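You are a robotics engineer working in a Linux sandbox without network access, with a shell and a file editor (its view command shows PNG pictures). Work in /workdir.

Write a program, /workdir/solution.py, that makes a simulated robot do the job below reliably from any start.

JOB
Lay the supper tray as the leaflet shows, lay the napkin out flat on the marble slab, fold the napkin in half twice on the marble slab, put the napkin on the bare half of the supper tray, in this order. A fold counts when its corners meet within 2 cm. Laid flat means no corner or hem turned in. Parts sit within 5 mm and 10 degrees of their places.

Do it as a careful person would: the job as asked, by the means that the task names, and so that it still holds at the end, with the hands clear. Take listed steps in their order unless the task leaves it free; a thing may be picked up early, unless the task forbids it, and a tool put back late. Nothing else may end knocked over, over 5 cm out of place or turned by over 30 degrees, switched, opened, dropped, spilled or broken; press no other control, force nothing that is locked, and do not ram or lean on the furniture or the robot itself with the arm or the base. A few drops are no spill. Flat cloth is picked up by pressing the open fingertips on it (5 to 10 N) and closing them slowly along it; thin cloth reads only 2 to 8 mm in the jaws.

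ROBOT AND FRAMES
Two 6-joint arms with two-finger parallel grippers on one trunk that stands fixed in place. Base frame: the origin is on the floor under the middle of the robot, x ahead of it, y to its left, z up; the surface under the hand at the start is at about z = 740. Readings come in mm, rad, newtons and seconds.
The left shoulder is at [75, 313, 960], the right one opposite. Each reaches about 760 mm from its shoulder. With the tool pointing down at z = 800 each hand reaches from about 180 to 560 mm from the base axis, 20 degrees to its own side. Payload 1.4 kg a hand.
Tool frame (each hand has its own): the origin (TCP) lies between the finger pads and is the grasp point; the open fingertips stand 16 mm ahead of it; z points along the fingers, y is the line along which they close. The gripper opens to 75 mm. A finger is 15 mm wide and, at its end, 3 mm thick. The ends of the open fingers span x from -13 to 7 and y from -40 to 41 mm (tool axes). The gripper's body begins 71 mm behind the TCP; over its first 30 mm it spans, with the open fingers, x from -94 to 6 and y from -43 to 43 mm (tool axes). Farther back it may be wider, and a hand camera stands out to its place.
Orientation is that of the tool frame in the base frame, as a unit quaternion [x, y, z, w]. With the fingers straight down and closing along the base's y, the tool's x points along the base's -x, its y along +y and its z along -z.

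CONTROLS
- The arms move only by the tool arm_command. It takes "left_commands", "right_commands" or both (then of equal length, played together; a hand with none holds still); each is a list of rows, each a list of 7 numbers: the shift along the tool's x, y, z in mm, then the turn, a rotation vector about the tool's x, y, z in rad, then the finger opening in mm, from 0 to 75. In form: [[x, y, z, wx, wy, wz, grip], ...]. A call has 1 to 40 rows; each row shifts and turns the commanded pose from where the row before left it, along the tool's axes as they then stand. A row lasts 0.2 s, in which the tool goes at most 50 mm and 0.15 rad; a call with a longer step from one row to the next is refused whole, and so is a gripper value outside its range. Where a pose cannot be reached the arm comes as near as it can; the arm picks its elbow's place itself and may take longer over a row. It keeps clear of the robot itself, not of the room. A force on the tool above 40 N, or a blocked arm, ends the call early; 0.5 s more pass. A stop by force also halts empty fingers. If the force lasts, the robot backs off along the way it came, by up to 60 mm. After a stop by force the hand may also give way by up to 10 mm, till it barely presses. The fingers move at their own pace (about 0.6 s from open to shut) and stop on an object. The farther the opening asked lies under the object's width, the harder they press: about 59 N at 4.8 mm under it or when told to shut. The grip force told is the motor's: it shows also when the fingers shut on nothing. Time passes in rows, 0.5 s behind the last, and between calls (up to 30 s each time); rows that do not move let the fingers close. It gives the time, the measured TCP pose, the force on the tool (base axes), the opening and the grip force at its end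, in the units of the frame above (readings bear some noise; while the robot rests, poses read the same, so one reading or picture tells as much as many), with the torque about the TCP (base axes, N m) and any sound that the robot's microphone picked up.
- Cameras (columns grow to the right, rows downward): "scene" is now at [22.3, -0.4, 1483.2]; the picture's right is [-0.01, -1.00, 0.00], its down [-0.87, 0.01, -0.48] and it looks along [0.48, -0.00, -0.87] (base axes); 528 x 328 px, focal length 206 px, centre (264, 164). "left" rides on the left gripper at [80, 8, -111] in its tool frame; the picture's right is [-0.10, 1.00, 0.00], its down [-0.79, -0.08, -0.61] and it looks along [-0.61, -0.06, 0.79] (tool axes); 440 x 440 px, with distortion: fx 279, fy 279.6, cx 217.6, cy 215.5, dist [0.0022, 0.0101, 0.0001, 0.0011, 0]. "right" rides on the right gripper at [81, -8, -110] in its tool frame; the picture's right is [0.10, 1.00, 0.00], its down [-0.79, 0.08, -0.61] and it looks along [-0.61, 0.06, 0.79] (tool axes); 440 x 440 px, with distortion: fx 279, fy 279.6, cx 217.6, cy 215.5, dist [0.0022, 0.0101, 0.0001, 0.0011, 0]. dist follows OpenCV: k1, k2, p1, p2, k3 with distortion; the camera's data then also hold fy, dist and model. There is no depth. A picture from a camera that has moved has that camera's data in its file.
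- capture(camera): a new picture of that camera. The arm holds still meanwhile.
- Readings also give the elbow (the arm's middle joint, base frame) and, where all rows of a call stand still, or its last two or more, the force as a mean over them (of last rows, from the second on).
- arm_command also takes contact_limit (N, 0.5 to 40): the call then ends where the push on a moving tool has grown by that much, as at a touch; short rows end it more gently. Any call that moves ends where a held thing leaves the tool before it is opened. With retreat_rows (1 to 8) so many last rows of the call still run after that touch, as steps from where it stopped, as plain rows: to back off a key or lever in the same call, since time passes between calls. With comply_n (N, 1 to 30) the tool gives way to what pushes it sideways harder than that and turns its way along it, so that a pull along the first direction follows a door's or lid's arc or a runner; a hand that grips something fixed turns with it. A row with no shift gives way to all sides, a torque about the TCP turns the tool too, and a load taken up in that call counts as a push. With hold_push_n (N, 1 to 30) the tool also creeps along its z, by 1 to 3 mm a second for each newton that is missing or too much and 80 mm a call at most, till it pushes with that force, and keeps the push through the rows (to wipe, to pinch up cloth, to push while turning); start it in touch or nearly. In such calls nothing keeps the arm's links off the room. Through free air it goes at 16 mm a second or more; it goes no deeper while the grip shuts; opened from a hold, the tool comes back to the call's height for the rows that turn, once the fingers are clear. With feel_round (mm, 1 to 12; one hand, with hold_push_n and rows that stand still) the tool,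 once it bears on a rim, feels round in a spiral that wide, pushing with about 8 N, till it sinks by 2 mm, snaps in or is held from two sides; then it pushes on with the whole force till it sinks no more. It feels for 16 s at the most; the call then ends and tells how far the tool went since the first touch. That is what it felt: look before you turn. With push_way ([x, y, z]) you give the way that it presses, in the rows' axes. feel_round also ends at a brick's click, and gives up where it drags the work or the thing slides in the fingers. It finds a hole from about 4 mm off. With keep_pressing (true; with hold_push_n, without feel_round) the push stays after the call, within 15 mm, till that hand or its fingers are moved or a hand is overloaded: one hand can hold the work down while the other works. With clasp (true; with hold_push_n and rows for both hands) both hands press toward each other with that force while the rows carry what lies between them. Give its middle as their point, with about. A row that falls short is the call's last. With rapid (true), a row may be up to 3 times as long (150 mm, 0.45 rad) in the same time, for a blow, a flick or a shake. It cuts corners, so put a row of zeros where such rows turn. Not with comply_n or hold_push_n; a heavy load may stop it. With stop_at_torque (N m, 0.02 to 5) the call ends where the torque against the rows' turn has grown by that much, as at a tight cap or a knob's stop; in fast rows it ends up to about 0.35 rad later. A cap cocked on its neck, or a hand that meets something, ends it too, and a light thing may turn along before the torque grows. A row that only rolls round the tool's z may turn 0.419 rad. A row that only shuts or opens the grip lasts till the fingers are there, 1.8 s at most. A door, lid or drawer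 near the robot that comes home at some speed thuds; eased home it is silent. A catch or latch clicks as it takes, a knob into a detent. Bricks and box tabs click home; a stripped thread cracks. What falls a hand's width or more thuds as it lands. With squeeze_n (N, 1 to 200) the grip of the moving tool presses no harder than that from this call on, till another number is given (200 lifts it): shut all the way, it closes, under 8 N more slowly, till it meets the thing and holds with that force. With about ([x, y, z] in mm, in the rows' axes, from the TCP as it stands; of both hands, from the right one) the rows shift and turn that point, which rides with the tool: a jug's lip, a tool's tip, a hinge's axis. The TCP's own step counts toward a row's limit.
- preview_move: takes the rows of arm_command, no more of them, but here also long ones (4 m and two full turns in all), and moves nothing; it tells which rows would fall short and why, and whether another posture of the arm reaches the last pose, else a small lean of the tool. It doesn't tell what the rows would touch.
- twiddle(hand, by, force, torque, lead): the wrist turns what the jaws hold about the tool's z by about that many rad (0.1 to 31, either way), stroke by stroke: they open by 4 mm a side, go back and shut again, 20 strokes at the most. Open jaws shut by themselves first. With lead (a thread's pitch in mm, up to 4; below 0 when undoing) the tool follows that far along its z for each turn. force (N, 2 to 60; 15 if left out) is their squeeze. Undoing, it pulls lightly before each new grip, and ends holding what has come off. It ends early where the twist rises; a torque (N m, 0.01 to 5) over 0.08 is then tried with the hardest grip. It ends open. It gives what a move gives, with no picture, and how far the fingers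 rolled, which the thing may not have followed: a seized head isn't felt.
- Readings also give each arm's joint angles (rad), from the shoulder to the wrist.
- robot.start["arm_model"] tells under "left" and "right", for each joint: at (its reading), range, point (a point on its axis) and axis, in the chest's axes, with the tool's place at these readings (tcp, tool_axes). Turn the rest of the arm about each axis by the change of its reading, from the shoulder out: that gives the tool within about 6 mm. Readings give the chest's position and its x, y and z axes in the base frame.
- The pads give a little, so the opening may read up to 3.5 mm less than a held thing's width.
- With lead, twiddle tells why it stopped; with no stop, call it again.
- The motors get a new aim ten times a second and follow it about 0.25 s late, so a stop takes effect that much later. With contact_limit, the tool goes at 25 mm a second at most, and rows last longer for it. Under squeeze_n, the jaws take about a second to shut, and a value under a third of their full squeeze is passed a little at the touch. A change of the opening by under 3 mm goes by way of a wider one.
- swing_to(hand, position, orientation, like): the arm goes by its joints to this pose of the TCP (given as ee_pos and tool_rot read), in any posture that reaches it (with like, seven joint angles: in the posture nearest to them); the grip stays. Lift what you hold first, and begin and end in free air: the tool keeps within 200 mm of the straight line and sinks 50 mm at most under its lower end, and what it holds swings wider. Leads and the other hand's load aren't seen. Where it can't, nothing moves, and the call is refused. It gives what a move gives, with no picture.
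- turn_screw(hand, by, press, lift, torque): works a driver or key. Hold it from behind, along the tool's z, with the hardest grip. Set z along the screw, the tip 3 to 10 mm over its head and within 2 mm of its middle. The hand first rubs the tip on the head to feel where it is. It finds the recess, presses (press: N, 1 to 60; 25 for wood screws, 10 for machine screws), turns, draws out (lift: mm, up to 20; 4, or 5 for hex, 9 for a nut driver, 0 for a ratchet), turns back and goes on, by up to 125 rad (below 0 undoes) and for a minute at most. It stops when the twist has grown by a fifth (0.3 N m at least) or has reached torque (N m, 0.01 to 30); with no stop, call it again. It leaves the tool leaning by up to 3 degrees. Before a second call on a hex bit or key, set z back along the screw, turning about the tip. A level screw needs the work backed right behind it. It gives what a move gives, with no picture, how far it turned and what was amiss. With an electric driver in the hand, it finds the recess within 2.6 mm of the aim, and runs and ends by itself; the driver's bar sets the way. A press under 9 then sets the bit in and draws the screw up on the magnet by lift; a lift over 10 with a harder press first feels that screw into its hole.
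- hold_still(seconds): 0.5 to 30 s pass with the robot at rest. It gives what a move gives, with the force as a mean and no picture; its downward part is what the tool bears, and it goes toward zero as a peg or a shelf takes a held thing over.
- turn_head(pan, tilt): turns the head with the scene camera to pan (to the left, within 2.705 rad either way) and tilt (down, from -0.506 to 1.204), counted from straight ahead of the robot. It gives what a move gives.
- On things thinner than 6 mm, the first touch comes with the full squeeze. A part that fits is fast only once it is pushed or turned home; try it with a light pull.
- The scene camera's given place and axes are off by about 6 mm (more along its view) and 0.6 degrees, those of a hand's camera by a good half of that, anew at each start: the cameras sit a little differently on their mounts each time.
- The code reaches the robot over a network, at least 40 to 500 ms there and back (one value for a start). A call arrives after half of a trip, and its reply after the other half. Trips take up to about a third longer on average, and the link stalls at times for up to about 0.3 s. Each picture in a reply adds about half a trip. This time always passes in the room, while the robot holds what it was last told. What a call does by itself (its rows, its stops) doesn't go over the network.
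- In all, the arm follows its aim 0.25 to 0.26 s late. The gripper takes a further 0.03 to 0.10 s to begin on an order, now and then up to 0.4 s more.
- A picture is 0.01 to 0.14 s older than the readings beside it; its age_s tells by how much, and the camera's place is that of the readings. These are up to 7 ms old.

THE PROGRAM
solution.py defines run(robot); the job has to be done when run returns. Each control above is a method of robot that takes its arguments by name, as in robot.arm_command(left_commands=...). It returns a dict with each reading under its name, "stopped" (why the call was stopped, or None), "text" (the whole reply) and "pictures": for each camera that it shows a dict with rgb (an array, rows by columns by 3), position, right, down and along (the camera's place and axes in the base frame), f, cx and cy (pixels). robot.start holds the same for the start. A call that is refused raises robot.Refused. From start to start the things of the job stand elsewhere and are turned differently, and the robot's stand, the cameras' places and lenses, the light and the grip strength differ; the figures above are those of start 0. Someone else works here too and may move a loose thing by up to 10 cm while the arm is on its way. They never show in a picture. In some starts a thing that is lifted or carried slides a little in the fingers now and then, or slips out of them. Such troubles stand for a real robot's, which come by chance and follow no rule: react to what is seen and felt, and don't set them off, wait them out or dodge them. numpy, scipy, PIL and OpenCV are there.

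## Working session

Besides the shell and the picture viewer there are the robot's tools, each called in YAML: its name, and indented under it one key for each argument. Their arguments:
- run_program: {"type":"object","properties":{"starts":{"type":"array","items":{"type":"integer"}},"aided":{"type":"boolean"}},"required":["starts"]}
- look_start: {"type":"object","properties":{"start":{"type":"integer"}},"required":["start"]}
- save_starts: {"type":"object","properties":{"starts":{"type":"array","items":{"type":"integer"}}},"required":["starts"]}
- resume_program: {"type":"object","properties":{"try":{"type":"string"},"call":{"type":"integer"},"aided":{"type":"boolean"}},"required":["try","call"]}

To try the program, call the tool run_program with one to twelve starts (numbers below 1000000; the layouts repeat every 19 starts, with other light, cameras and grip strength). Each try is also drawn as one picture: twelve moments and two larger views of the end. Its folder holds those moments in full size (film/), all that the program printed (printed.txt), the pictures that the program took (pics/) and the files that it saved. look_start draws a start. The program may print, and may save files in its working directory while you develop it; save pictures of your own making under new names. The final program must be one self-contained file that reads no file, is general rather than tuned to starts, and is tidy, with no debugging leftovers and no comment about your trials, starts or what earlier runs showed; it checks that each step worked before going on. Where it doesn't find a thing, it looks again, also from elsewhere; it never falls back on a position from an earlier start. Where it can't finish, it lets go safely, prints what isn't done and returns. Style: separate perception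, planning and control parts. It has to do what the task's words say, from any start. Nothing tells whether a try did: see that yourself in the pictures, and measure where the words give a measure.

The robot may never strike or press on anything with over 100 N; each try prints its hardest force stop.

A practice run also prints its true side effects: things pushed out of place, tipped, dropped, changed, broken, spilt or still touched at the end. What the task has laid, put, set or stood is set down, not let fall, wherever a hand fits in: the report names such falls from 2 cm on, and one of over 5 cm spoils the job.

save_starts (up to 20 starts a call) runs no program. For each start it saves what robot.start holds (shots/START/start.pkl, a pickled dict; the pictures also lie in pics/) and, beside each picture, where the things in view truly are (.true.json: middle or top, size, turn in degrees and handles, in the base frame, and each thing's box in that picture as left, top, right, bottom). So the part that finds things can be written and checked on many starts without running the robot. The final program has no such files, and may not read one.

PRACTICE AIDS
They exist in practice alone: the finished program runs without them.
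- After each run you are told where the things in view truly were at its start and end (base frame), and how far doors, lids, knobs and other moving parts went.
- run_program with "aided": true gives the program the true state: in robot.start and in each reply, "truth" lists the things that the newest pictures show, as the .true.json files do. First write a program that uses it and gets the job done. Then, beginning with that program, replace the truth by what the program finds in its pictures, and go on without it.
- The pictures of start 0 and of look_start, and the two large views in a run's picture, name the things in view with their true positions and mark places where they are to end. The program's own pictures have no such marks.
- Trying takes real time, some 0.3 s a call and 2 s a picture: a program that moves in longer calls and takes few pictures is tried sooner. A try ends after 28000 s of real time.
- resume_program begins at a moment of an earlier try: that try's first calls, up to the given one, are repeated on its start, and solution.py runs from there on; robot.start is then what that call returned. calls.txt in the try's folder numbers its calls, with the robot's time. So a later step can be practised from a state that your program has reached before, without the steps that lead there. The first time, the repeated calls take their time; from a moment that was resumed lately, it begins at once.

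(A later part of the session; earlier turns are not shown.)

```bash
cd /workdir && cat dev/t_f2.py && python3 dev/t_f2.py 044 048 049 050 | cut -c1-150; cat dev/x_full.py; cat dev/rel.py
```

```text
import sys,glob,re,numpy as np
sys.path.insert(0,'/workdir/dev')
from rel import lines
f=lambda v:''.join(f'{x:5.0f}' for x in v)
R=[]
for n in sys.argv[1:]:
  for d in sorted(glob.glob(f'/workdir/runs/{n}_*')):
    I=None;e={};W=[];steps=''
    for k,c,l,m in lines(d):
        if c is not None: C=c
        if k=='STEP': steps+=l.split()[2][0]
        if k=='STAGE' and 'flat' in l and I is None: I=np.argsort(np.arctan2(*(C-C.mean(0))[:,1::-1].T)%(2*np.pi));e['flat']=C[I];continue
        if k=='pinch' and I is None: lay=re.findall(r'\((.*?)\)',l)[-1]
        if I is None: continue
        c=C[I]
        if k=='LOOK' and 'landed' not in e: e['flat']=c
        if k=='pinch': e['p']=[[float(v) for v in x.split(',')] for x in re.findall(r'\((.*?)\)',l)];W=[]
        if k in('pinch','watch','landed') and any(len(x)==6 for x in m): e[k]=c,[x for x in m if len(x)==6][0].reshape(2,3)
        if k=='watch': W.append(e[k])
        if k=='STAGE' and 'fold1' in l: e['end']=c;break
    if 'end' not in e or 'landed' not in e: continue
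    o=[]
    for h,(a,b) in enumerate(((1,0),(2,3))):
        def fw(c): y=(c[0]-c[3])*[1,1,0];y/=np.linalg.norm(y);return np.cross(y,[0,0,1])
        g=lambda w:(w[0][b]-w[1][h])@fw(w[0]);err=(e['end'][a]-e['end'][b])@fw(e['end'])
        o+=[err+g(e['landed']),g(e['pinch']),g(W[0]),W[0][1][h][2],e['p'][h][2]]
    R.append((o[5],f"{d[14:17]}{d[23:]} {f(o[:4])} | {f(o[5:])} | {np.linalg.norm(np.diff(e['pinch'][1],axis=0)):.0f} {np.linalg.norm(np.diff(W[0][1],axis=0)):.0f} {steps} {lay}"))
print('    L: stored pinch w1 z | R: stored pinch w1 z tilt | dist')
for r in sorted(R): print(r[1])
    L: stored pinch w1 z | R: stored pinch w1 z tilt | dist
049407    41  254  149  124 |   -21  237  131  128   15 | 244 253 dsss 1.9, -43, 0
050419    26  252  156  127 |    20  252  157  127   19 | 243 251 dssi 2.0, 40, 14
044231    28  246  157  126 |    21  250  144  128   34 | 250 257 dss 1.7, -36, -9
050418    11  256  164  124 |    21  247  153  127   15 | 246 253 dss 1.1, -42, -4
048350    29  264  169  126 |    24  259  165  127   15 | 239 255 dsst 1.6, -8, -9
048364    25  260  164  125 |    26  253  145  129   35 | 244 250 dssi 1.6, -34, -9
049408    29  250  157  123 |    28  253  144  129   39 | 241 246 dssi 1.7, 40, 15
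049412    17  253  163  126 |    29  250  142  130   35 | 245 250 dssi 1.6, -18, -4
044255    31  251  160  127 |    29  250  151  127    9 | 243 252 dsstt 1.9, -19, -4
044230    20  268  175  123 |    29  263  159  129   44 | 247 258 dssi 1.5, -23, -10
050434    18  253  162  125 |    30  255  160  125   14 | 244 253 dsst 1.5, -41, 0
049416    18  257  163  126 |    30  254  149  124   15 | 251 256 dssi 1.8, -32, -4
049410    22  259  153  124 |    31  259  167  124   10 | 242 250 dssi 7.0, -34, -5
049409    18  258  174  124 |    31  255  161  127   20 | 247 255 dssi 1.6, -52, 0
044216    17  265  171  125 |    33  250  153  128   29 | 240 251 dsst 1.8, -39, -14
044254    25  253  167  123 |    34  261  158  128   34 | 250 258 dssi 1.7, -42, -9
049402    15  261  168  124 |    34  254  155  126   34 | 244 255 dssi 1.8, -37, -9
050421    21  265  167  123 |    34  257  149  129   40 | 246 252 dss 1.6, -37, -9
048345    20  261  172  124 |    34  254  152  128   45 | 239 250 dssi 1.6, -34, -4
044235    22  255  165  125 |    35  255  150  131   34 | 250 258 dss 1.8, 46, 15
044274    32  254  169  125 |    35  252  153  127    5 | 244 252 dss 1.8, -27, -4
049401    22  261  167  124 |    35  259  153  126   40 | 238 244 dsssi 1.6, -32, -4
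048387    27  261  169  125 |    36  259  152  129   40 | 246 253 dss 1.6, -41, -9
044236    17  262  177  122 |    37  258  166  128   15 | 247 258 dssi 2.4, -20, -4
044211    21  265  175  124 |    39  259  152  132   40 | 242 247 dss 1.7, -25, -9
048388    18  254  177  127 |    39  250  152  126   15 | 244 251 dss 1.2, -43, -5
048369    15  256  171  126 |    39  255  156  127   15 | 243 253 dssi 1.8, -9, -9
048349    33  254  161  125 |    39  254  155  128   35 | 248 253 dssi 1.6, 44, 14
044273    20  254  172  123 |    40  252  141  128   39 | 250 256 dssi 1.8, -43, -4
050423    17  250  162  126 |    42  253  150  127   19 | 238 248 dsst 2.0, -38, -9
050432    20  260  171  125 |    44  248  149  127   24 | 246 259 dssi 1.9, -44, -14
044217    30  247  160  125 |    45  255  151  127   15 | 243 250 dssi 1.6, -29, -4
048344    21  264  172  125 |    48  262  158  130   45 | 245 250 dssi 1.8, -32, -9
050424    48  256  154  125 |    49  260  154  127   25 | 245 254 dsssi 1.7, -36, 0
048382    24  265  172  126 |    49  262  162  126   39 | 248 254 dcssi 1.4, -34, -9
050436   -35  250  161  126 |    50  256  156  128   24 | 238 244 dssi 1.4, -39, -5
049413    20  261  168  126 |    51  257  149  130   40 | 243 249 dssi 1.7, -34, -4
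044212   -52  250  144  125 |    53  244  134  132   35 | 242 250 dsts 1.5, 60, 20
049406    22  259  169  125 |    55  259  150  129   34 | 241 249 dssi 1.5, -47, -9
048363    34  262  166  126 |    57  265  155  132   45 | 237 243 dssi 1.5, -34, -9
048368   -47  252  160  125 |    61  254  143  128   40 | 246 252 dss 1.7, -51, -9
048383    32  255  159  126 |    61  257  149  130   40 | 238 244 dssi 1.8, -43, -9
049403   -53  251  151  125 |    62  252  140  127   30 | 244 251 dss 1.7, -35, -9
050433    31  259  169  125 |    70  261  157  126   25 | 236 244 dssi 1.6, -43, -5

n=ticket()
NapkinWork.V=dict(bite=(37,41)[n%2])
before(TrayWork,'lay_all',lambda s:P('variant',n))
import sys,re,glob,numpy as np
np.set_printoptions(linewidth=200)
def lines(d):
    for l in open(d+'/out.txt'):
        m=[np.array(x.split(),float) for x in re.findall(r'\[([-\d\. ]+)\]',l)]
        c=[x for x in m if len(x)==12]
        yield l.split()[1] if len(l.split())>1 else '',(c[-1].reshape(4,3) if c else None),l,m
if __name__=='__main__':
  for d in sorted(glob.glob(f'runs/{sys.argv[1]}_*')):
    L=list(lines(d));print(d,[l for k,c,l,m in L if k=='variant'][0].strip())
    L=[x for x in L if x[1] is not None]
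    for k,c,l,m in L[-int(sys.argv[2]):]:
        if k in('smoothed','motion'): continue
        print('  ',k.ljust(7),c[0].astype(int),*[(c[i]-c[0]).astype(int) for i in(1,2,3)],re.findall(r'\(.*?\)',l) if k=='pinch' else '',m[0].astype(int) if k in('pinch','landed','swept') else '')
```

```bash
cd /workdir && cat dev/t_rw.py && cat dev/devlog.py | head -150
```

```text
# t_rw.py watch_no cam x0 y0 x1 y1 scale cols runs..
import sys;sys.path.insert(0,'/workdir/dev')
from vw import *
from rel import lines
w,cam=int(sys.argv[1]),sys.argv[2];x0,y0,x1,y1=map(int,sys.argv[3:7]);sc=float(sys.argv[7]);R=[]
for n in sys.argv[9:]:
  for d in sorted(glob.glob(f'/workdir/runs/{n}_*')):
    I=None;W=[];e=None
    for k,c,l,m in lines(d):
        if c is not None: C=c
        if k=='STAGE' and 'flat' in l and I is None: I=np.argsort(np.arctan2(*(C-C.mean(0))[:,1::-1].T)%(2*np.pi));continue
        if I is None: continue
        if k=='watch': W.append(int(l.split()[0]))
        if k=='STAGE' and 'fold1' in l: c=C[I];e=(c[2]-c[3])[0],(c[1]-c[0])[0];break
    if e is None: continue
    L=[l for l in pickle.load(open(d+'/log.pkl','rb')) if not l[0].startswith('note')]
    p=[l for l in L[:W[w]+1] if cam in l[2]['pictures']][-1];im=cv2.imdecode(p[2]['pictures'][cam]['rgb'],1)[y0:y1,x0:x1]
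    im=cv2.resize(im,None,fx=sc,fy=sc,interpolation=cv2.INTER_CUBIC);im=np.uint8(255*(im/255)**.75);cv2.putText(im,f'{d[23:]} R{e[0]:.0f} L{e[1]:.0f}',(3,16),0,.6,(0,255,0),2);R.append((e[0],len(R),im))
save([r[2] for r in sorted(R)],int(sys.argv[8]))


# ---- development wrapper
import pickle as _pk, time as _tm, traceback as _tb
class _Logged:
    def __init__(s, robot):
        s._r = robot; s.log = []; s.Refused = robot.Refused
        s.start = robot.start; s._add('start', {}, robot.start); s.truth = robot.start.get('truth')
    def _add(s, name, kw, r):
        d = dict(r); d.pop('text', None) if not r.get('stopped') and 'out of reach' not in r.get('text','') else None
        d['pictures'] = {c: dict(p, rgb=cv2.imencode('.png', np.ascontiguousarray(p['rgb']))[1]) for c, p in r.get('pictures', {}).items()}
        s.log.append((name, kw, d))
        if r.get('truth'): s.truth = r['truth']
    def note(s, name, **kw):
        s.log.append(('note:' + name, kw, {}))
    def calls(s):
        return sum(1 for l in s.log if not l[0].startswith('note') and l[0] != 'start')
    def __getattr__(s, name):
        def call(**kw):
            r = getattr(s._r, name)(**kw); s._add(name, kw, r); return r
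        return call
_run = run
def run(robot):
    np.set_printoptions(precision=1, suppress=True, linewidth=170)
    w = _Logged(robot); t = _tm.time(); globals()['DEV'] = w
    try: _run(w)
    except Exception as e: print('CRASH', repr(e)[:100]); print(_tb.format_exc(), file=open('out.txt', 'a'))
    finally:
        _pk.dump(w.log, open('log.pkl', 'wb')); print('real time', round(_tm.time() - t), 'cpu', round(_tm.process_time()), 'MB', __import__('resource').getrusage(0).ru_maxrss // 1000)
```

```bash
cd /workdir && python3 dev/t_rw.py 1 left 0 0 440 440 1.0 3 050 && cp tmp/a.png tmp/b.png && python3 dev/t_rw.py 1 right 0 0 440 440 1.0 3 050
```

```text
(no output)
```

View /workdir/tmp/a.png

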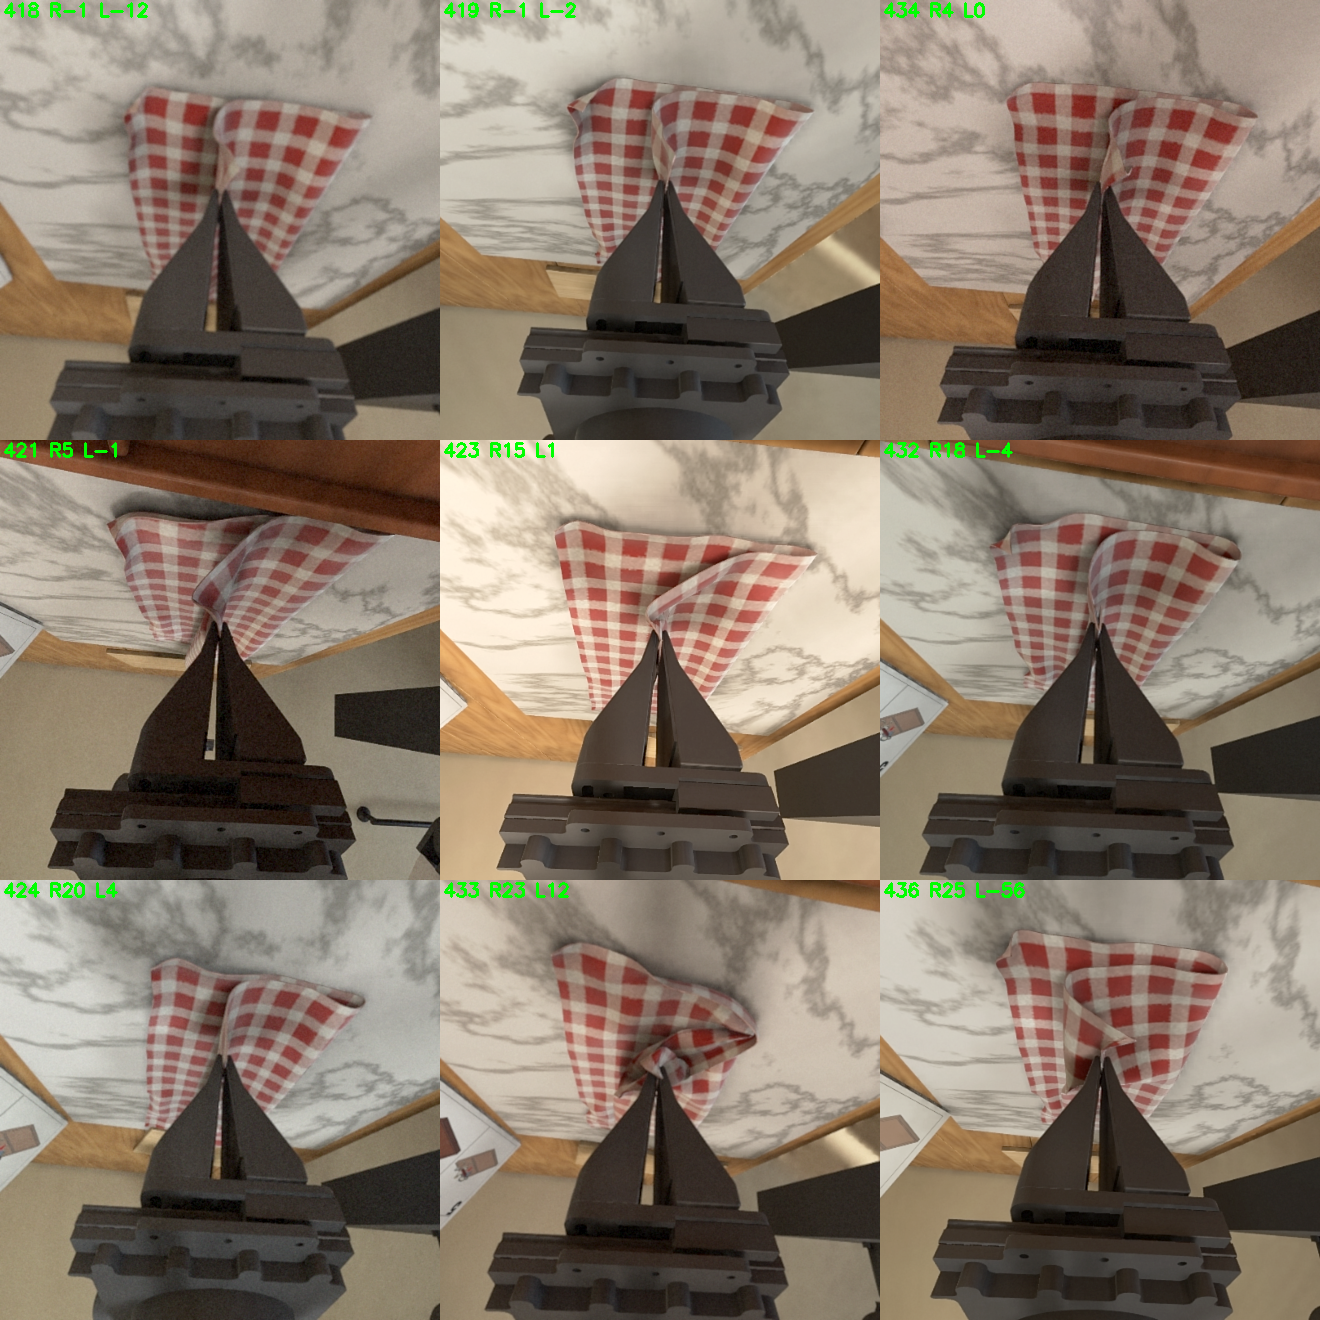

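View /workdir/tmp/b.png

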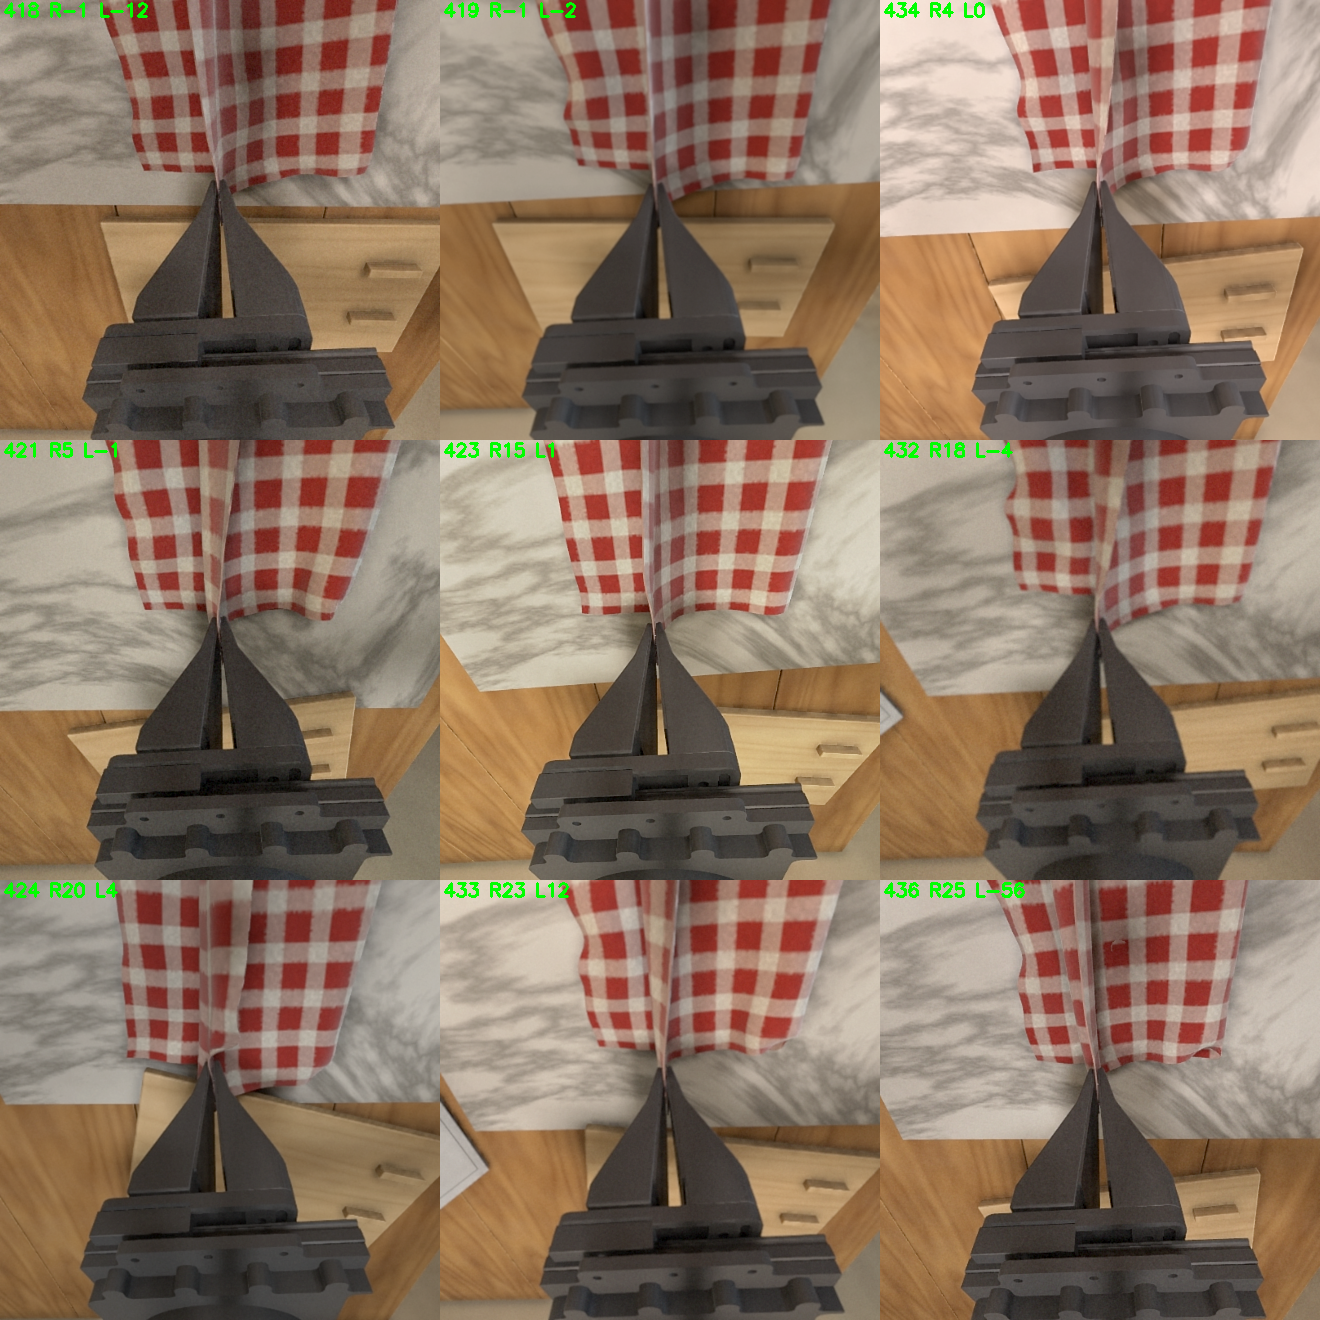

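```bash
cd /workdir && python3 dev/t_rw.py 0 right 40 20 400 300 1.2 3 050
```

```text
(no output)
```

View /workdir/tmp/a.png

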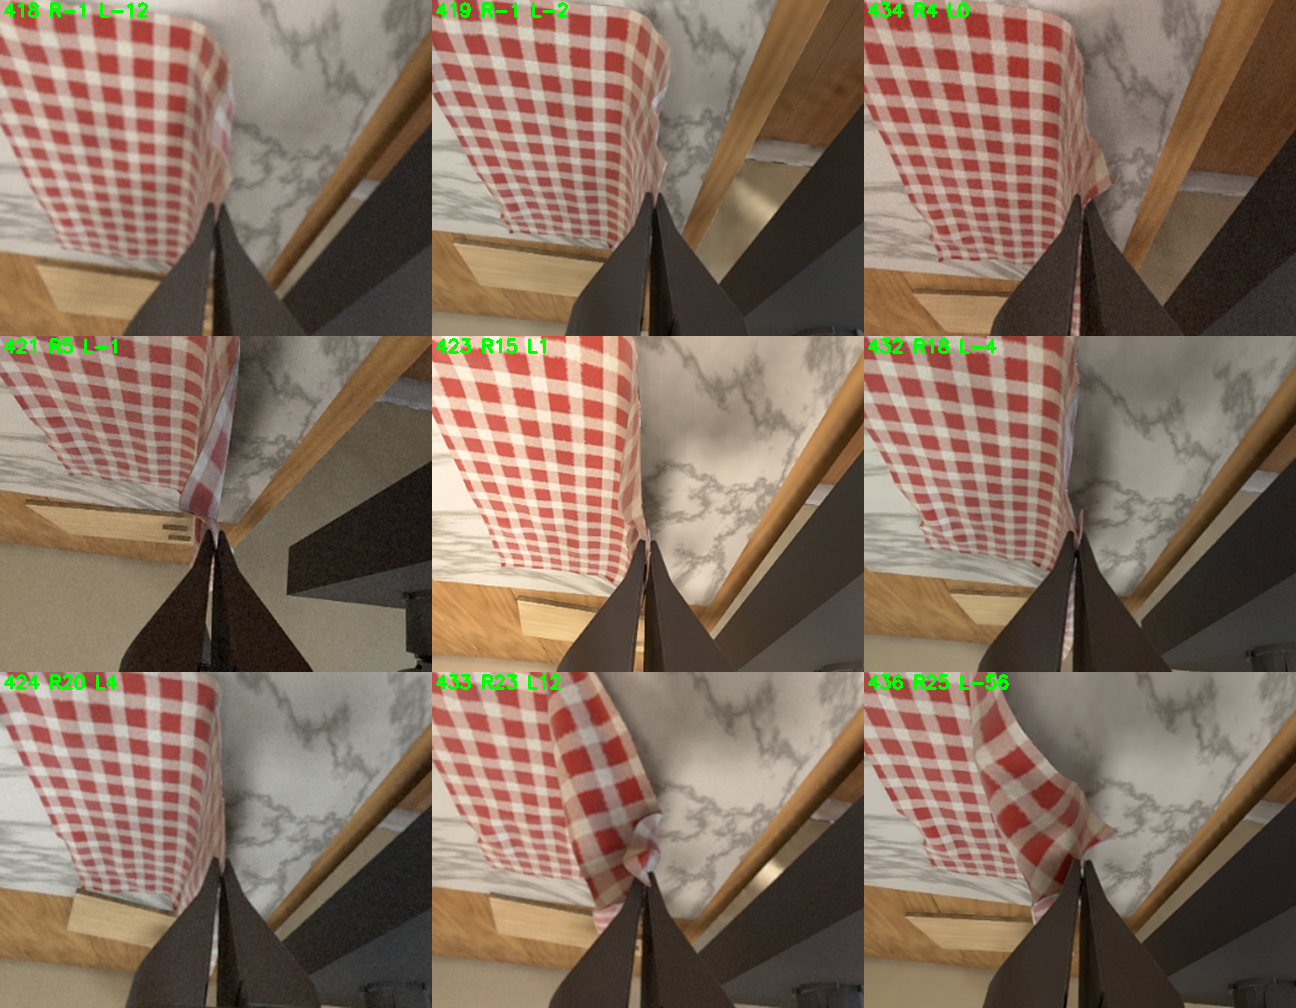

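```bash
cd /workdir && python3 dev/t_rw.py 0 right 90 20 310 290 1.0 7 044 048 049
```

```text
Traceback (most recent call last):
  File "/workdir/dev/t_rw.py", line 16, in <module>
    L=[l for l in pickle.load(open(d+'/log.pkl','rb')) if not l[0].startswith('note')]
                              ~~~~^^^^^^^^^^^^^^^^^^^
FileNotFoundError: [Errno 2] No such file or directory: '/workdir/runs/048_start368/log.pkl'
```

View /workdir/tmp/a.png

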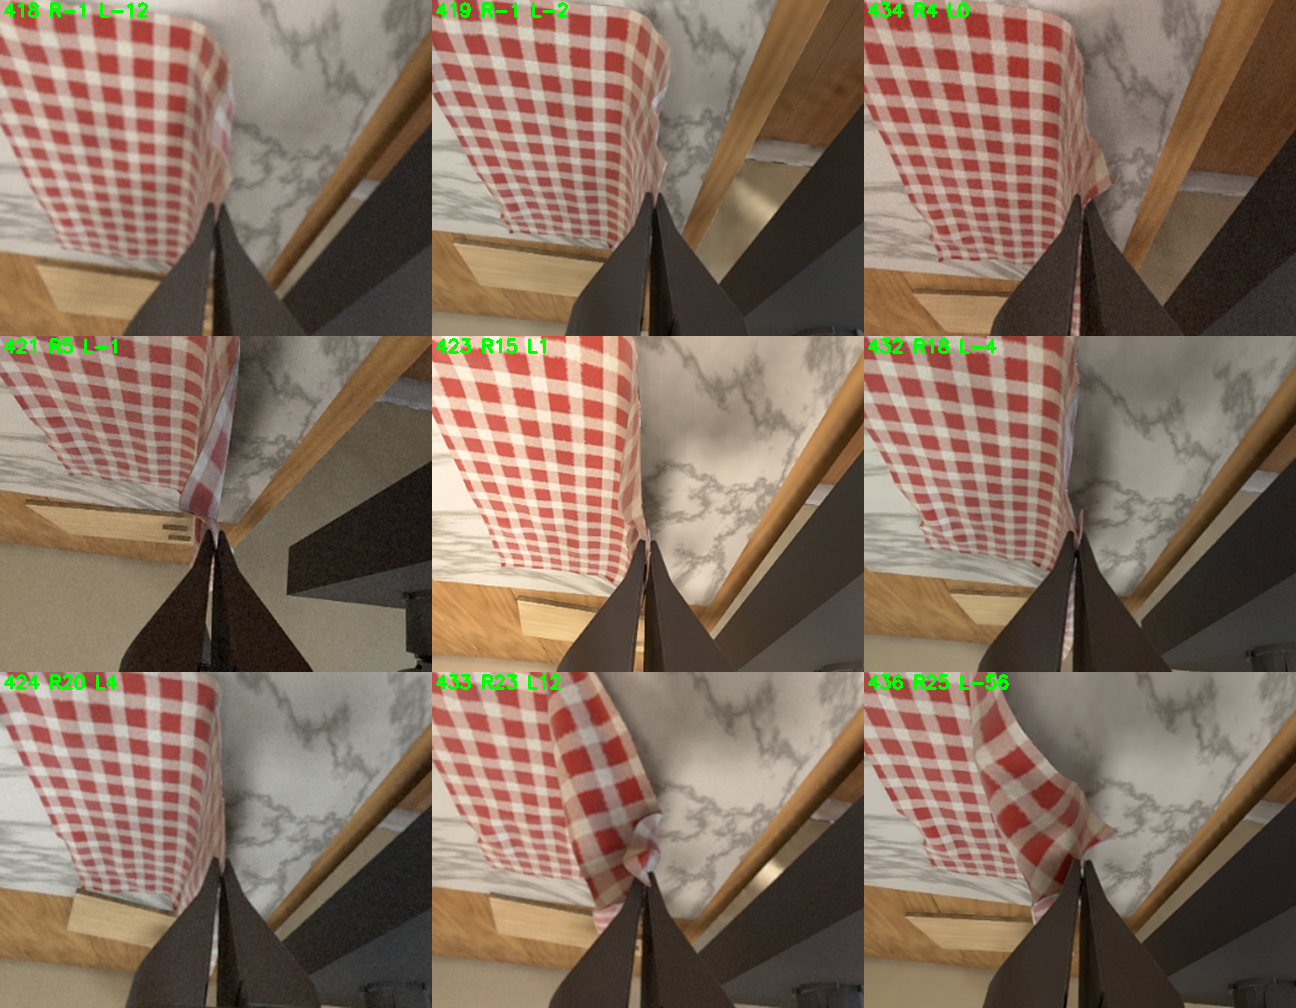

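```bash
cd /workdir && sed -i "s/    if e is None: continue/    if e is None or not __import__('os').path.exists(d+'\/log.pkl'): continue/" dev/t_rw.py && python3 dev/t_rw.py 0 right 90 20 310 290 1.0 7 044 048 049
```

```text
(no output)
```

View /workdir/tmp/a.png

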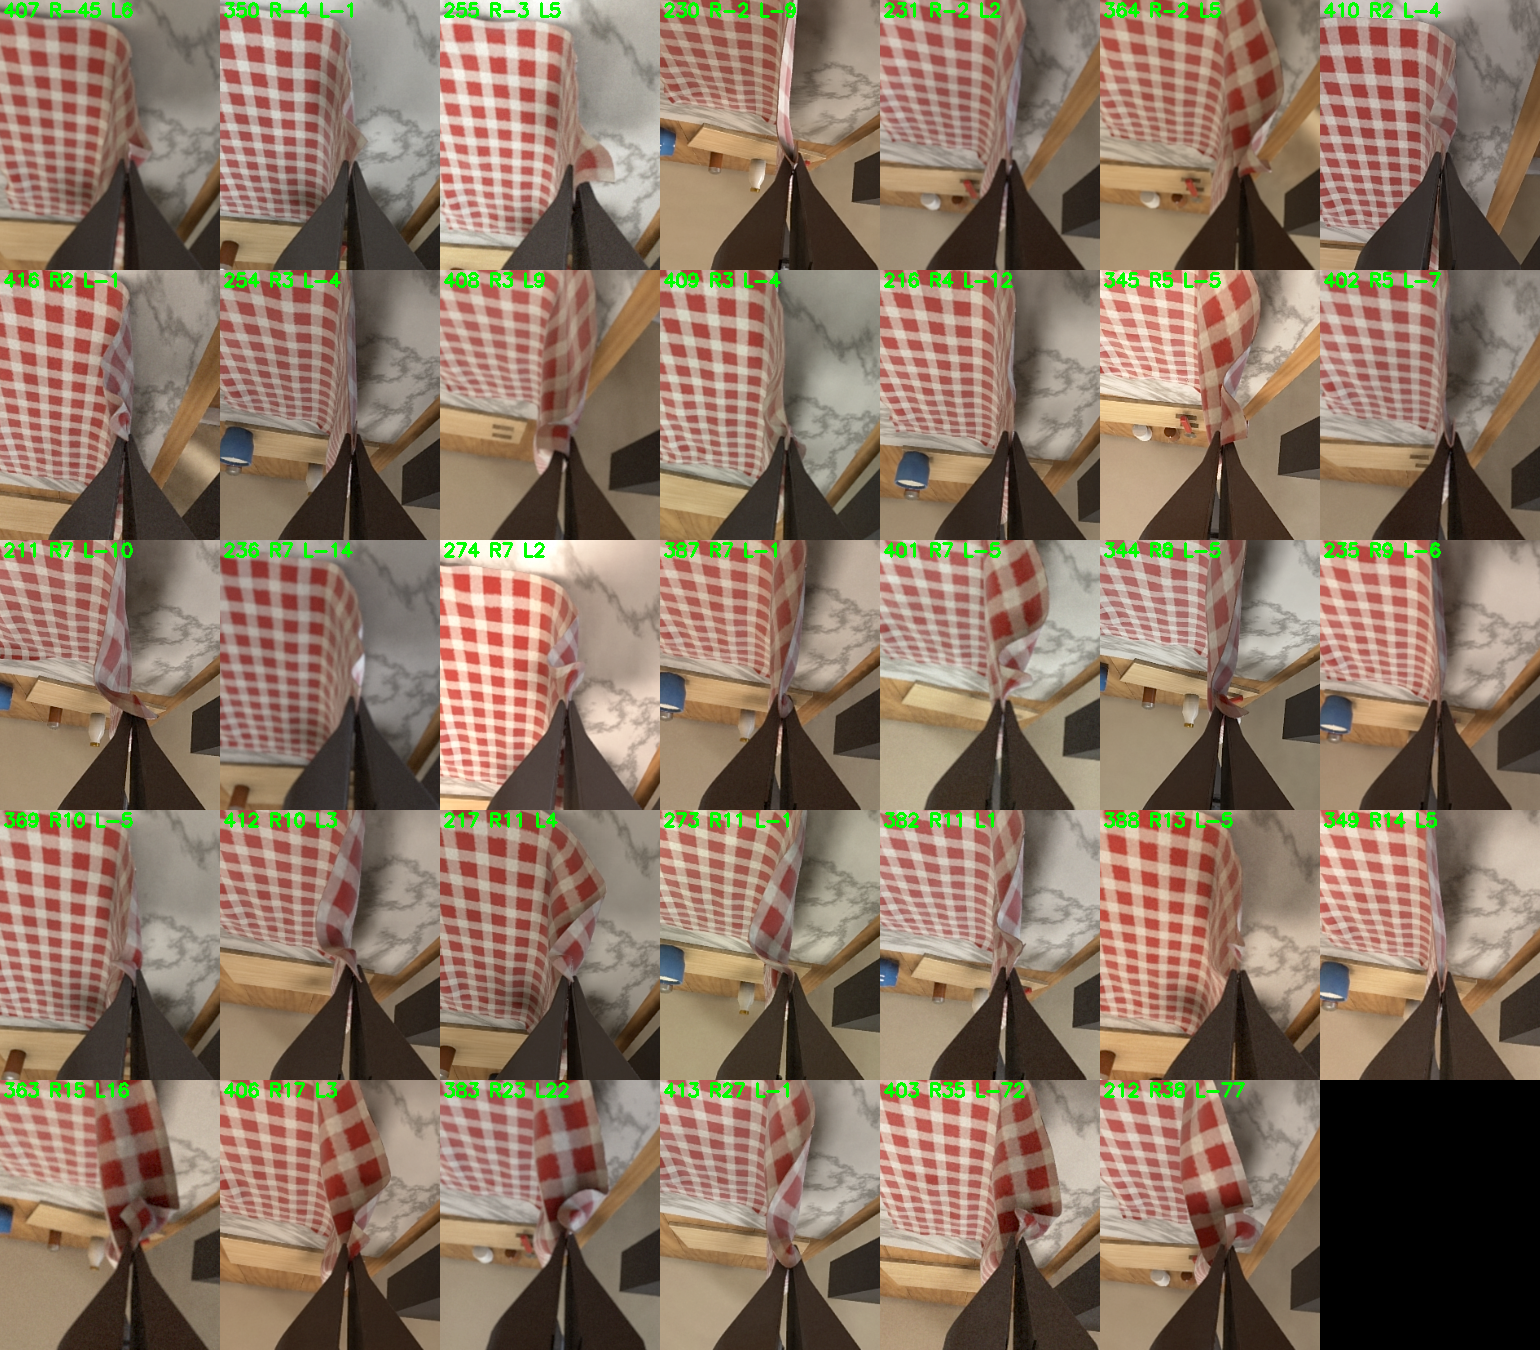

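```bash
cd /workdir && cat dev/vw.py | head -40 && cat dev/p6_control.py && cat dev/pv.py dev/pz.py; cat b.sh; ls dev/*.py | tr '\n' ' '
```

```text
# offline: calibrated Views of a run
import sys,pickle,importlib,types;sys.path.insert(0,'/workdir/dev')
from lg import *
import glob,os
S=types.ModuleType('S')
exec(compile(''.join(open(f).read() for f in sorted(glob.glob('/workdir/dev/p[0-9]*.py'))),'S','exec'),S.__dict__)
S.P=lambda *a:print(*a,end=' ')
def views(run,base=None):
    L=load(run);B=load(base) if base else L
    M={s:S.ArmModel(B[0][2],s) for s in('left','right')};er=[kw for n,kw,r in B if n=='note:models'][-1]
    old=len(er['left']['errors'])<22
    for s in M: M[s].errors=M[s].errors if old else er[s]['errors']
    V={};i=-1;T={}
    for n,kw,r in L:
        if n.startswith('note'): continue
        i+=1;T={**T,**{t['name']:t for t in r.get('truth') or []}}
        if n=='capture' and kw['camera']!='scene':
            s=kw['camera'];v=V[i]=S.View(r['pictures'][s],M[s],np.array(last[s+'_joint angles'])[S.JOINTS],last[s+'_opening']);v.truth=T
        elif 'left_joint angles' in r: last=r
    for s in M: M[s].white=S.find_white([V[k] for k in V if k<=37 and V[k].model.side==s])
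    cf=f'/workdir/tmp/e_{run}.pkl'
    if old and os.path.exists(cf):
        for s,e in pickle.load(open(cf,'rb')).items(): M[s].errors=e
        for w in V.values(): w.locate()
    elif old:
        W=[V[k] for k in V if k<=37];cal=S.Calibration(M.values())
        for w in W: cal.add(w)
        for m in M.values(): cal.tips[m.side]=S.find_fingertips([w for w in W if w.model is m and w.opening>70])
        cal.solve();tb=S.Table(W);cal.decks=[tb.board,S.Box(tb.tray.middle-[0,0,7],[160,105,4],tb.tray.axes)];cal.solve((2,1.2,.8,.6,.6,.6))
        for w in V.values(): w.locate()
        pickle.dump({s:M[s].errors for s in M},open(cf,'wb'))
    return V
def top(im): return np.ascontiguousarray(im[::-1,::-1])
def save(ims,cols,name='a'):
    ims=[np.dstack([i]*3) if i.ndim==2 else i for i in ims];h=max(i.shape[0] for i in ims);w=max(i.shape[1] for i in ims)
    ims=[np.pad(i,((0,h-i.shape[0]),(0,w-i.shape[1]),(0,0))) for i in ims]
    while len(ims)%cols: ims.append(ims[0]*0)
    cv2.imwrite(f'/workdir/tmp/{name}.png',np.uint8(np.vstack([np.hstack(ims[i:i+cols]) for i in range(0,len(ims),cols)]))[...,::-1])
def looks(run):
    """(call, views, middle, true corners) of each overview; cached"""


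# ======================================================================================
# Control: one arm
# ======================================================================================

class Arm:
    """Moves one arm along paths of motor angles, making up for the joints' friction."""

    STIFFNESS = np.array([80.0, 80, 80, 12, 10, 10])    # N m per rad

    def __init__(self, robot, side):
        self.robot, self.side, self.model = robot, side, ArmModel(robot.start, side)
        self.wear = np.ones(6)      # this arm's friction as a share of the usual one
        self.q, self.lag, self.sense = self.model.kin.at, np.zeros(6), np.zeros(6)
        self.commanded, self.grip, self.load, self.weight = None, 75.0, None, 0.0
        self.read(robot.start)
        self.aim = self.q

    def read(self, reply, path=()):
        for q in [*path, np.array(reply[f"{self.side}_joint angles"])[JOINTS]]:
            self.lag, self.q = np.clip(self.lag + q - self.q, -ArmModel.BACKLASH, ArmModel.BACKLASH), q
        self.opening = reply[f"{self.side}_opening"]
        self.force = np.array(reply.get(f"{self.side}_mean force", reply[f"{self.side}_wrist_force"]))
        self.stopped = reply.get("stopped")

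    def pose(self):
        return self.model.pose(self.q - self.lag)

    def tips(self):
        """Where the fingertips are meant to be."""
        place, axes = self.model.pose(self.aim)
        return place + axes @ TIPS

    def holds(self):
        return self.grip == 0 and self.opening > 0.95

    def miss(self):
        return self.pose()[0] - self.model.pose(self.aim)[0]

    def axes(self):
        return self.model.pose(self.aim)[1]

    def line(self, offset, step):
        place, axes = self.model.pose(self.aim)
        return straight_path(self.model, self.aim, [(place + offset, axes)], step)

    def trailing(self, q):
        """How far each joint trails its command by friction, and how far it sags; both grow with the reach."""
        place, axes, points, joint_axes = self.model.kin.chain(q)
        links = np.diff([*points[1:4], place + axes @ [-35, 0, -110]], axis=0)
        levers = np.r_[1, links @ way(self.model.kin.bearing(points[3])) / 300]
        friction = [0.45, levers @ [0.78, 1.06, 0.46, 0.77], levers @ [0.44, 0, 0.76, 0.4], 1.24, 1.17, 0.98]
        sag = np.radians([0, levers @ [0.3, 0.2, -0.16, -0.42], 0.2, 0, 0, 0])
        sag += np.cross(joint_axes, (place - points) / 1000) @ (-self.weight * UP) / self.STIFFNESS
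        return self.wear * np.radians(np.maximum(friction, 0.4)), sag

    def pressing(self, path, force):
        """Commands under which the fingertips slide along a path and press down with that force."""
        commands, moved = [], np.zeros(6)
        for before, q in zip([path[0], *path], path):
            place, axes, points, joint_axes = self.model.chain(q)
            bend = np.cross(joint_axes, (place + axes @ TIPS - points) / 1000) @ (-force * UP) / self.STIFFNESS
            friction, moved = self.trailing(q)[0], np.clip(moved + (q - before) / 0.006, -2, 2)
            sense = np.clip(np.clip(2 * bend / friction, -1, 1) * [0, 1, 1, 1, 1, 0] + moved, -1, 1)
            commands.append(q + bend + 0.75 * sense * friction)
        return commands

    def look(self):
        picture = self.robot.capture(camera=self.side)["pictures"][self.side]
        return View(picture, self.model, self.q - self.lag, self.opening)

    def sync(self):
        """Sets the commanded pose, which is unknown at the start and after a stop, to the measured one."""
        kin = self.model.kin
        self.aim = np.clip(self.q, kin.low, kin.high)
        place, axes = self.commanded = kin.pose(self.aim)
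        try:
            self.read(self.robot.swing_to(hand=self.side, position=place.tolist(),
                                          orientation=Rotation.from_matrix(axes).as_quat().tolist(),
                                          like=np.insert(self.aim, 2, 0.0).tolist()))
            return True
        except self.robot.Refused:
            return False

    def rows(self, commands, grips):
        rows = []
        for q, grip in zip(commands, grips):
            (start, start_axes), (end, end_axes) = self.commanded, self.model.kin.pose(q)
            spin = turn_vector(start_axes.T @ end_axes)
            count = int(max(np.linalg.norm(end - start) / 49, np.linalg.norm(spin) / 0.147)) + 1
            for step in range(count):
                shift = (start_axes @ turn(spin * step / count)).T @ (end - start) / count
                rows.append([*shift.tolist(), *(spin / count).tolist(), float(grip)])
            self.commanded = end, end_axes
        return rows

    def leading(self, path):
        """Commands for a path: each joint's command leads by its friction, and rests at the end."""
        commands, self.sense = [], np.zeros(6)
        for before, q in zip([self.q - self.lag, *path], path):
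            self.sense = np.clip(self.sense + (q - before) / 0.003, -1, 1)
            friction, sag = self.trailing(q)
            commands.append(q - sag + self.sense * (0.92 * friction + ArmModel.BACKLASH))
        return commands + [commands[-1], path[-1] - sag]

    def learn(self):
        """After a move through free air: what the joints fell short by tells of their friction."""
        short = self.sense * (self.aim - self.q + self.lag) / self.trailing(self.q)[0] - 0.08 * np.abs(self.sense)
        self.wear = np.clip(self.wear + 0.06 * np.clip(short, -0.3, 0.3), 0.6, 1.5)

    def send(self, commands, grips=None, **options):
        return drive({self: commands}, grips, lead=False, **options)

    def set_grip(self, openings):
        """Moves the fingers through these openings while the arm stands still."""
        self.grip = float(openings[-1])
        self.read(self.robot.arm_command(**{f"{self.side}_commands": [[0.0] * 6 + [float(o)] for o in openings]}))
        if self.stopped:
            self.commanded, self.aim = None, self.q

    def follow(self, path, grips=None, **options):
        return drive({self: path}, grips, **options)

    def settle(self, tolerance=1.2, tries=4):
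        """Nudges the joints until the hand is at its aim."""
        self.nudge(lambda q: self.aim if norm(self.miss()) > tolerance else None, tries)

    def steer(self, point, goal):
        """Nudges the wrist alone until a point, given in the tool's axes, is right above the goal."""
        def wanted(q):
            place, axes, points, joint_axes = self.model.chain(q)
            place = place + axes @ point
            turns = np.linalg.solve(np.cross(joint_axes, place - points)[3:5, :2].T, (goal - place)[:2])
            return q + np.r_[0, 0, 0, np.clip(turns, -0.04, 0.04), 0] if norm((goal - place)[:2]) > 0.7 else None

        self.nudge(wanted, 5)
        self.aim = self.q - self.lag

    def nudge(self, wanted, tries):
        """Gives the joints short pushes toward wanted(q), harder ones where they stick, until that is None."""
        lead, (friction, sag), aim = np.full(6, 0.85), self.trailing(self.aim), self.aim
        for _ in range(tries):
            before, goal = self.q, wanted(self.q - self.lag)
            if goal is None:
                break
            miss = goal - self.q + self.lag
            side = np.sign(miss) * (np.abs(miss) > [0.0012, 0.0012, 0.0015, 0.0015, 0.002, 0.008])
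            self.send([goal - sag + side * (lead * friction + ArmModel.BACKLASH)] * 2 + [goal - sag])
            self.aim, left = aim, (goal - self.q + self.lag) * side
            lead = np.clip(lead + np.where(np.abs(self.q - before) < 0.0012, 0.17 * np.abs(side), left / friction), 0.3, 2)


def drive(paths, grips=None, lead=True, **options):
    """Plays equally long paths on one arm or both; tells whether they ran to their end."""
    rows, known = {}, {}
    for arm, path in paths.items():
        known[arm] = arm.commanded is not None or arm.sync()
        commands = np.clip(arm.leading(path) if lead else path, arm.model.kin.low, arm.model.kin.high)
        openings = np.atleast_1d(arm.grip if grips is None else grips)
        rows[arm] = arm.rows(commands, np.pad(openings, (0, len(commands) - len(openings)), "edge"))
        arm.grip, arm.aim = float(openings[-1]), path[-1]
    length = max(map(len, rows.values()))
    for arm in rows:
        rows[arm] += [[0.0] * 6 + [arm.grip]] * (length - len(rows[arm]))
    done = True
    for first in range(0, length, 40):
        reply = arm.robot.arm_command(**{f"{a.side}_commands": rows[a][first:first + 40] for a in rows}, **options)
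        for arm, path in paths.items():
            arm.read(reply, path[:-1] if lead else ())
            if reply["stopped"] or "hand out of reach" in reply["text"]:
                arm.aim, known[arm], done = arm.q, False, False
        if not done:
            break
    for arm in paths:
        if not known[arm]:
            arm.commanded = None
    return done
# pv.py RUN cols size first last : hand pictures of a run -> tmp/a.png
import sys;sys.path.insert(0,'/workdir/dev')
from lg import *
run,cols,size=sys.argv[1],int(sys.argv[2]),int(sys.argv[3])
c=[l for l in load(run) if not l[0].startswith('note')]
sel=[]
for a in sys.argv[4:]:
    lo,hi=(a.split('-')*2)[:2];sel+=range(int(lo),min(int(hi)+1,len(c)))
out=[]
for i in sel or range(1,len(c)):
    if c[i][0]=='capture':
        p=cv2.resize(list(c[i][2]['pictures'].values())[0]['rgb'][:370,35:405],(size,size),interpolation=cv2.INTER_AREA);cv2.putText(p,str(i),(3,14),0,.5,(0,255,0));out.append(p)
while len(out)%cols: out.append(out[0]*0)
cv2.imwrite('/workdir/tmp/a.png',np.vstack([np.hstack(out[i:i+cols]) for i in range(0,len(out),cols)])[...,::-1])
# state at the end of each pinch
from vw import *
R=[]
for d in sorted(sum([glob.glob(f'/workdir/runs/{n}_*') for n in sys.argv[1:]],[])):
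    L=pickle.load(open(d+'/log.pkl','rb'));er=[kw for n,kw,r in L if n=='note:models'][-1]
    for p in L[0][2]['pictures'].values(): p['rgb']=cv2.imdecode(p['rgb'],1)
    M={s:S.ArmModel(L[0][2],s) for s in er};C=[l for l in L if not l[0].startswith('note')]
    for s in M: M[s].errors=er[s]['errors']
    for i,(n,kw,r) in enumerate(C[:-1]):
        for s in M:
            g=[x[6] for x in kw.get(s+'_commands',[])]
            if len(g)>12 and 39<g[0]<52 and g[-1]==0 and g[5]==g[0]:
                p,A=M[s].pose(np.array(r[s+'_joint angles'])[S.JOINTS]);t=p+A@S.TIPS;p0,A0=M[s].pose(np.array(C[i-1][2][s+'_joint angles'])[S.JOINTS])
                sg=np.sign((t-p0-A0@S.TIPS)@A[:,1]);o=min(r[s+'_opening'],C[i+1][2].get(s+'_opening',9))
                R.append((d[14:17]+'_'+d[23:],i,s[0],len(kw),o,t[0],t[1],t[2]-740,sg*A0[2,1]*40,sg*A[2,1]*40,np.degrees(S.wrap(S.heading(A[:,1])-np.pi/2)),np.degrees(np.arcsin(-A[2,0])),sg*(t-p0-A0@S.TIPS)@A[:,1],g[0]))
pickle.dump(R,open('/workdir/tmp/pz.pkl','wb'));np.set_printoptions(precision=1,suppress=True,linewidth=150)
print('open x y z dip0 dip1 yaw tilt slide g')
for r in R:
    if r[4]<1 or r[4]>5: print(*r[:4],np.array(r[4:]))
for s in'lr':
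    G=np.array([r[4:] for r in R if r[2]==s and r[3]==2 and 1<r[4]<5]);print(s,len(G),G.mean(0),G.std(0))
cd /workdir/dev; cat p[0-9]*.py x_base.py "$@" devlog.py > ../solution.py; python3 -m py_compile ../solution.py; date
rm -rf /workdir/tmp/lock*
dev/ba.py dev/bundle.py dev/cache.py dev/devlog.py dev/ed.py dev/f1.py dev/fake.py dev/fake2.py dev/fit.py dev/fit2.py dev/fl.py dev/fr.py dev/kin0.py dev/lag.py dev/land.py dev/lays.py dev/lg.py dev/ov.py dev/oz.py dev/p0_geometry.py dev/p1_views.py dev/p2_things.py dev/p3_napkin.py dev/p4_planning.py dev/p5_a_itemplan.py dev/p5_clothplan.py dev/p6_control.py dev/p7_hands.py dev/p8_items.py dev/p9_cloth.py dev/p9z_job.py dev/pv.py dev/pz.py dev/reg.py dev/reg2.py dev/rel.py dev/resid.py dev/sets.py dev/st.py dev/stiff.py dev/stops.py dev/sv.py dev/t_drag.py dev/t_even.py dev/t_f1.py dev/t_f2.py dev/t_fan.py dev/t_find.py dev/t_gap.py dev/t_hang.py dev/t_hold.py dev/t_items.py dev/t_m.py dev/t_m2.py dev/t_m3.py dev/t_mot.py dev/t_mot2.py dev/t_on.py dev/t_p2.py dev/t_p3.py dev/t_plan.py dev/t_plan2.py dev/t_prof.py dev/t_rw.py dev/t_seat.py dev/t_st.py dev/t_table.py dev/t_top.py dev/t_top2.py dev/t_top3.py dev/t_tr.py dev/t_tr2.py dev/t_tr3.py dev/t_tray.py dev/t_tray2.py dev/t_ver.py dev/t_ver2.py dev/t_w.py dev/t_y.py dev/t_y2.py dev/vw.py dev/wp.py dev/wq.py dev/x_base.py dev/x_cal.py dev/x_close.py dev/x_cloth.py dev/x_clothlib.py dev/x_f2.py dev/x_full.py dev/x_hang.py dev/x_items.py dev/x_lib2.py dev/x_meas.py dev/x_pin.py dev/x_prev.py dev/x_shuf.py 
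```

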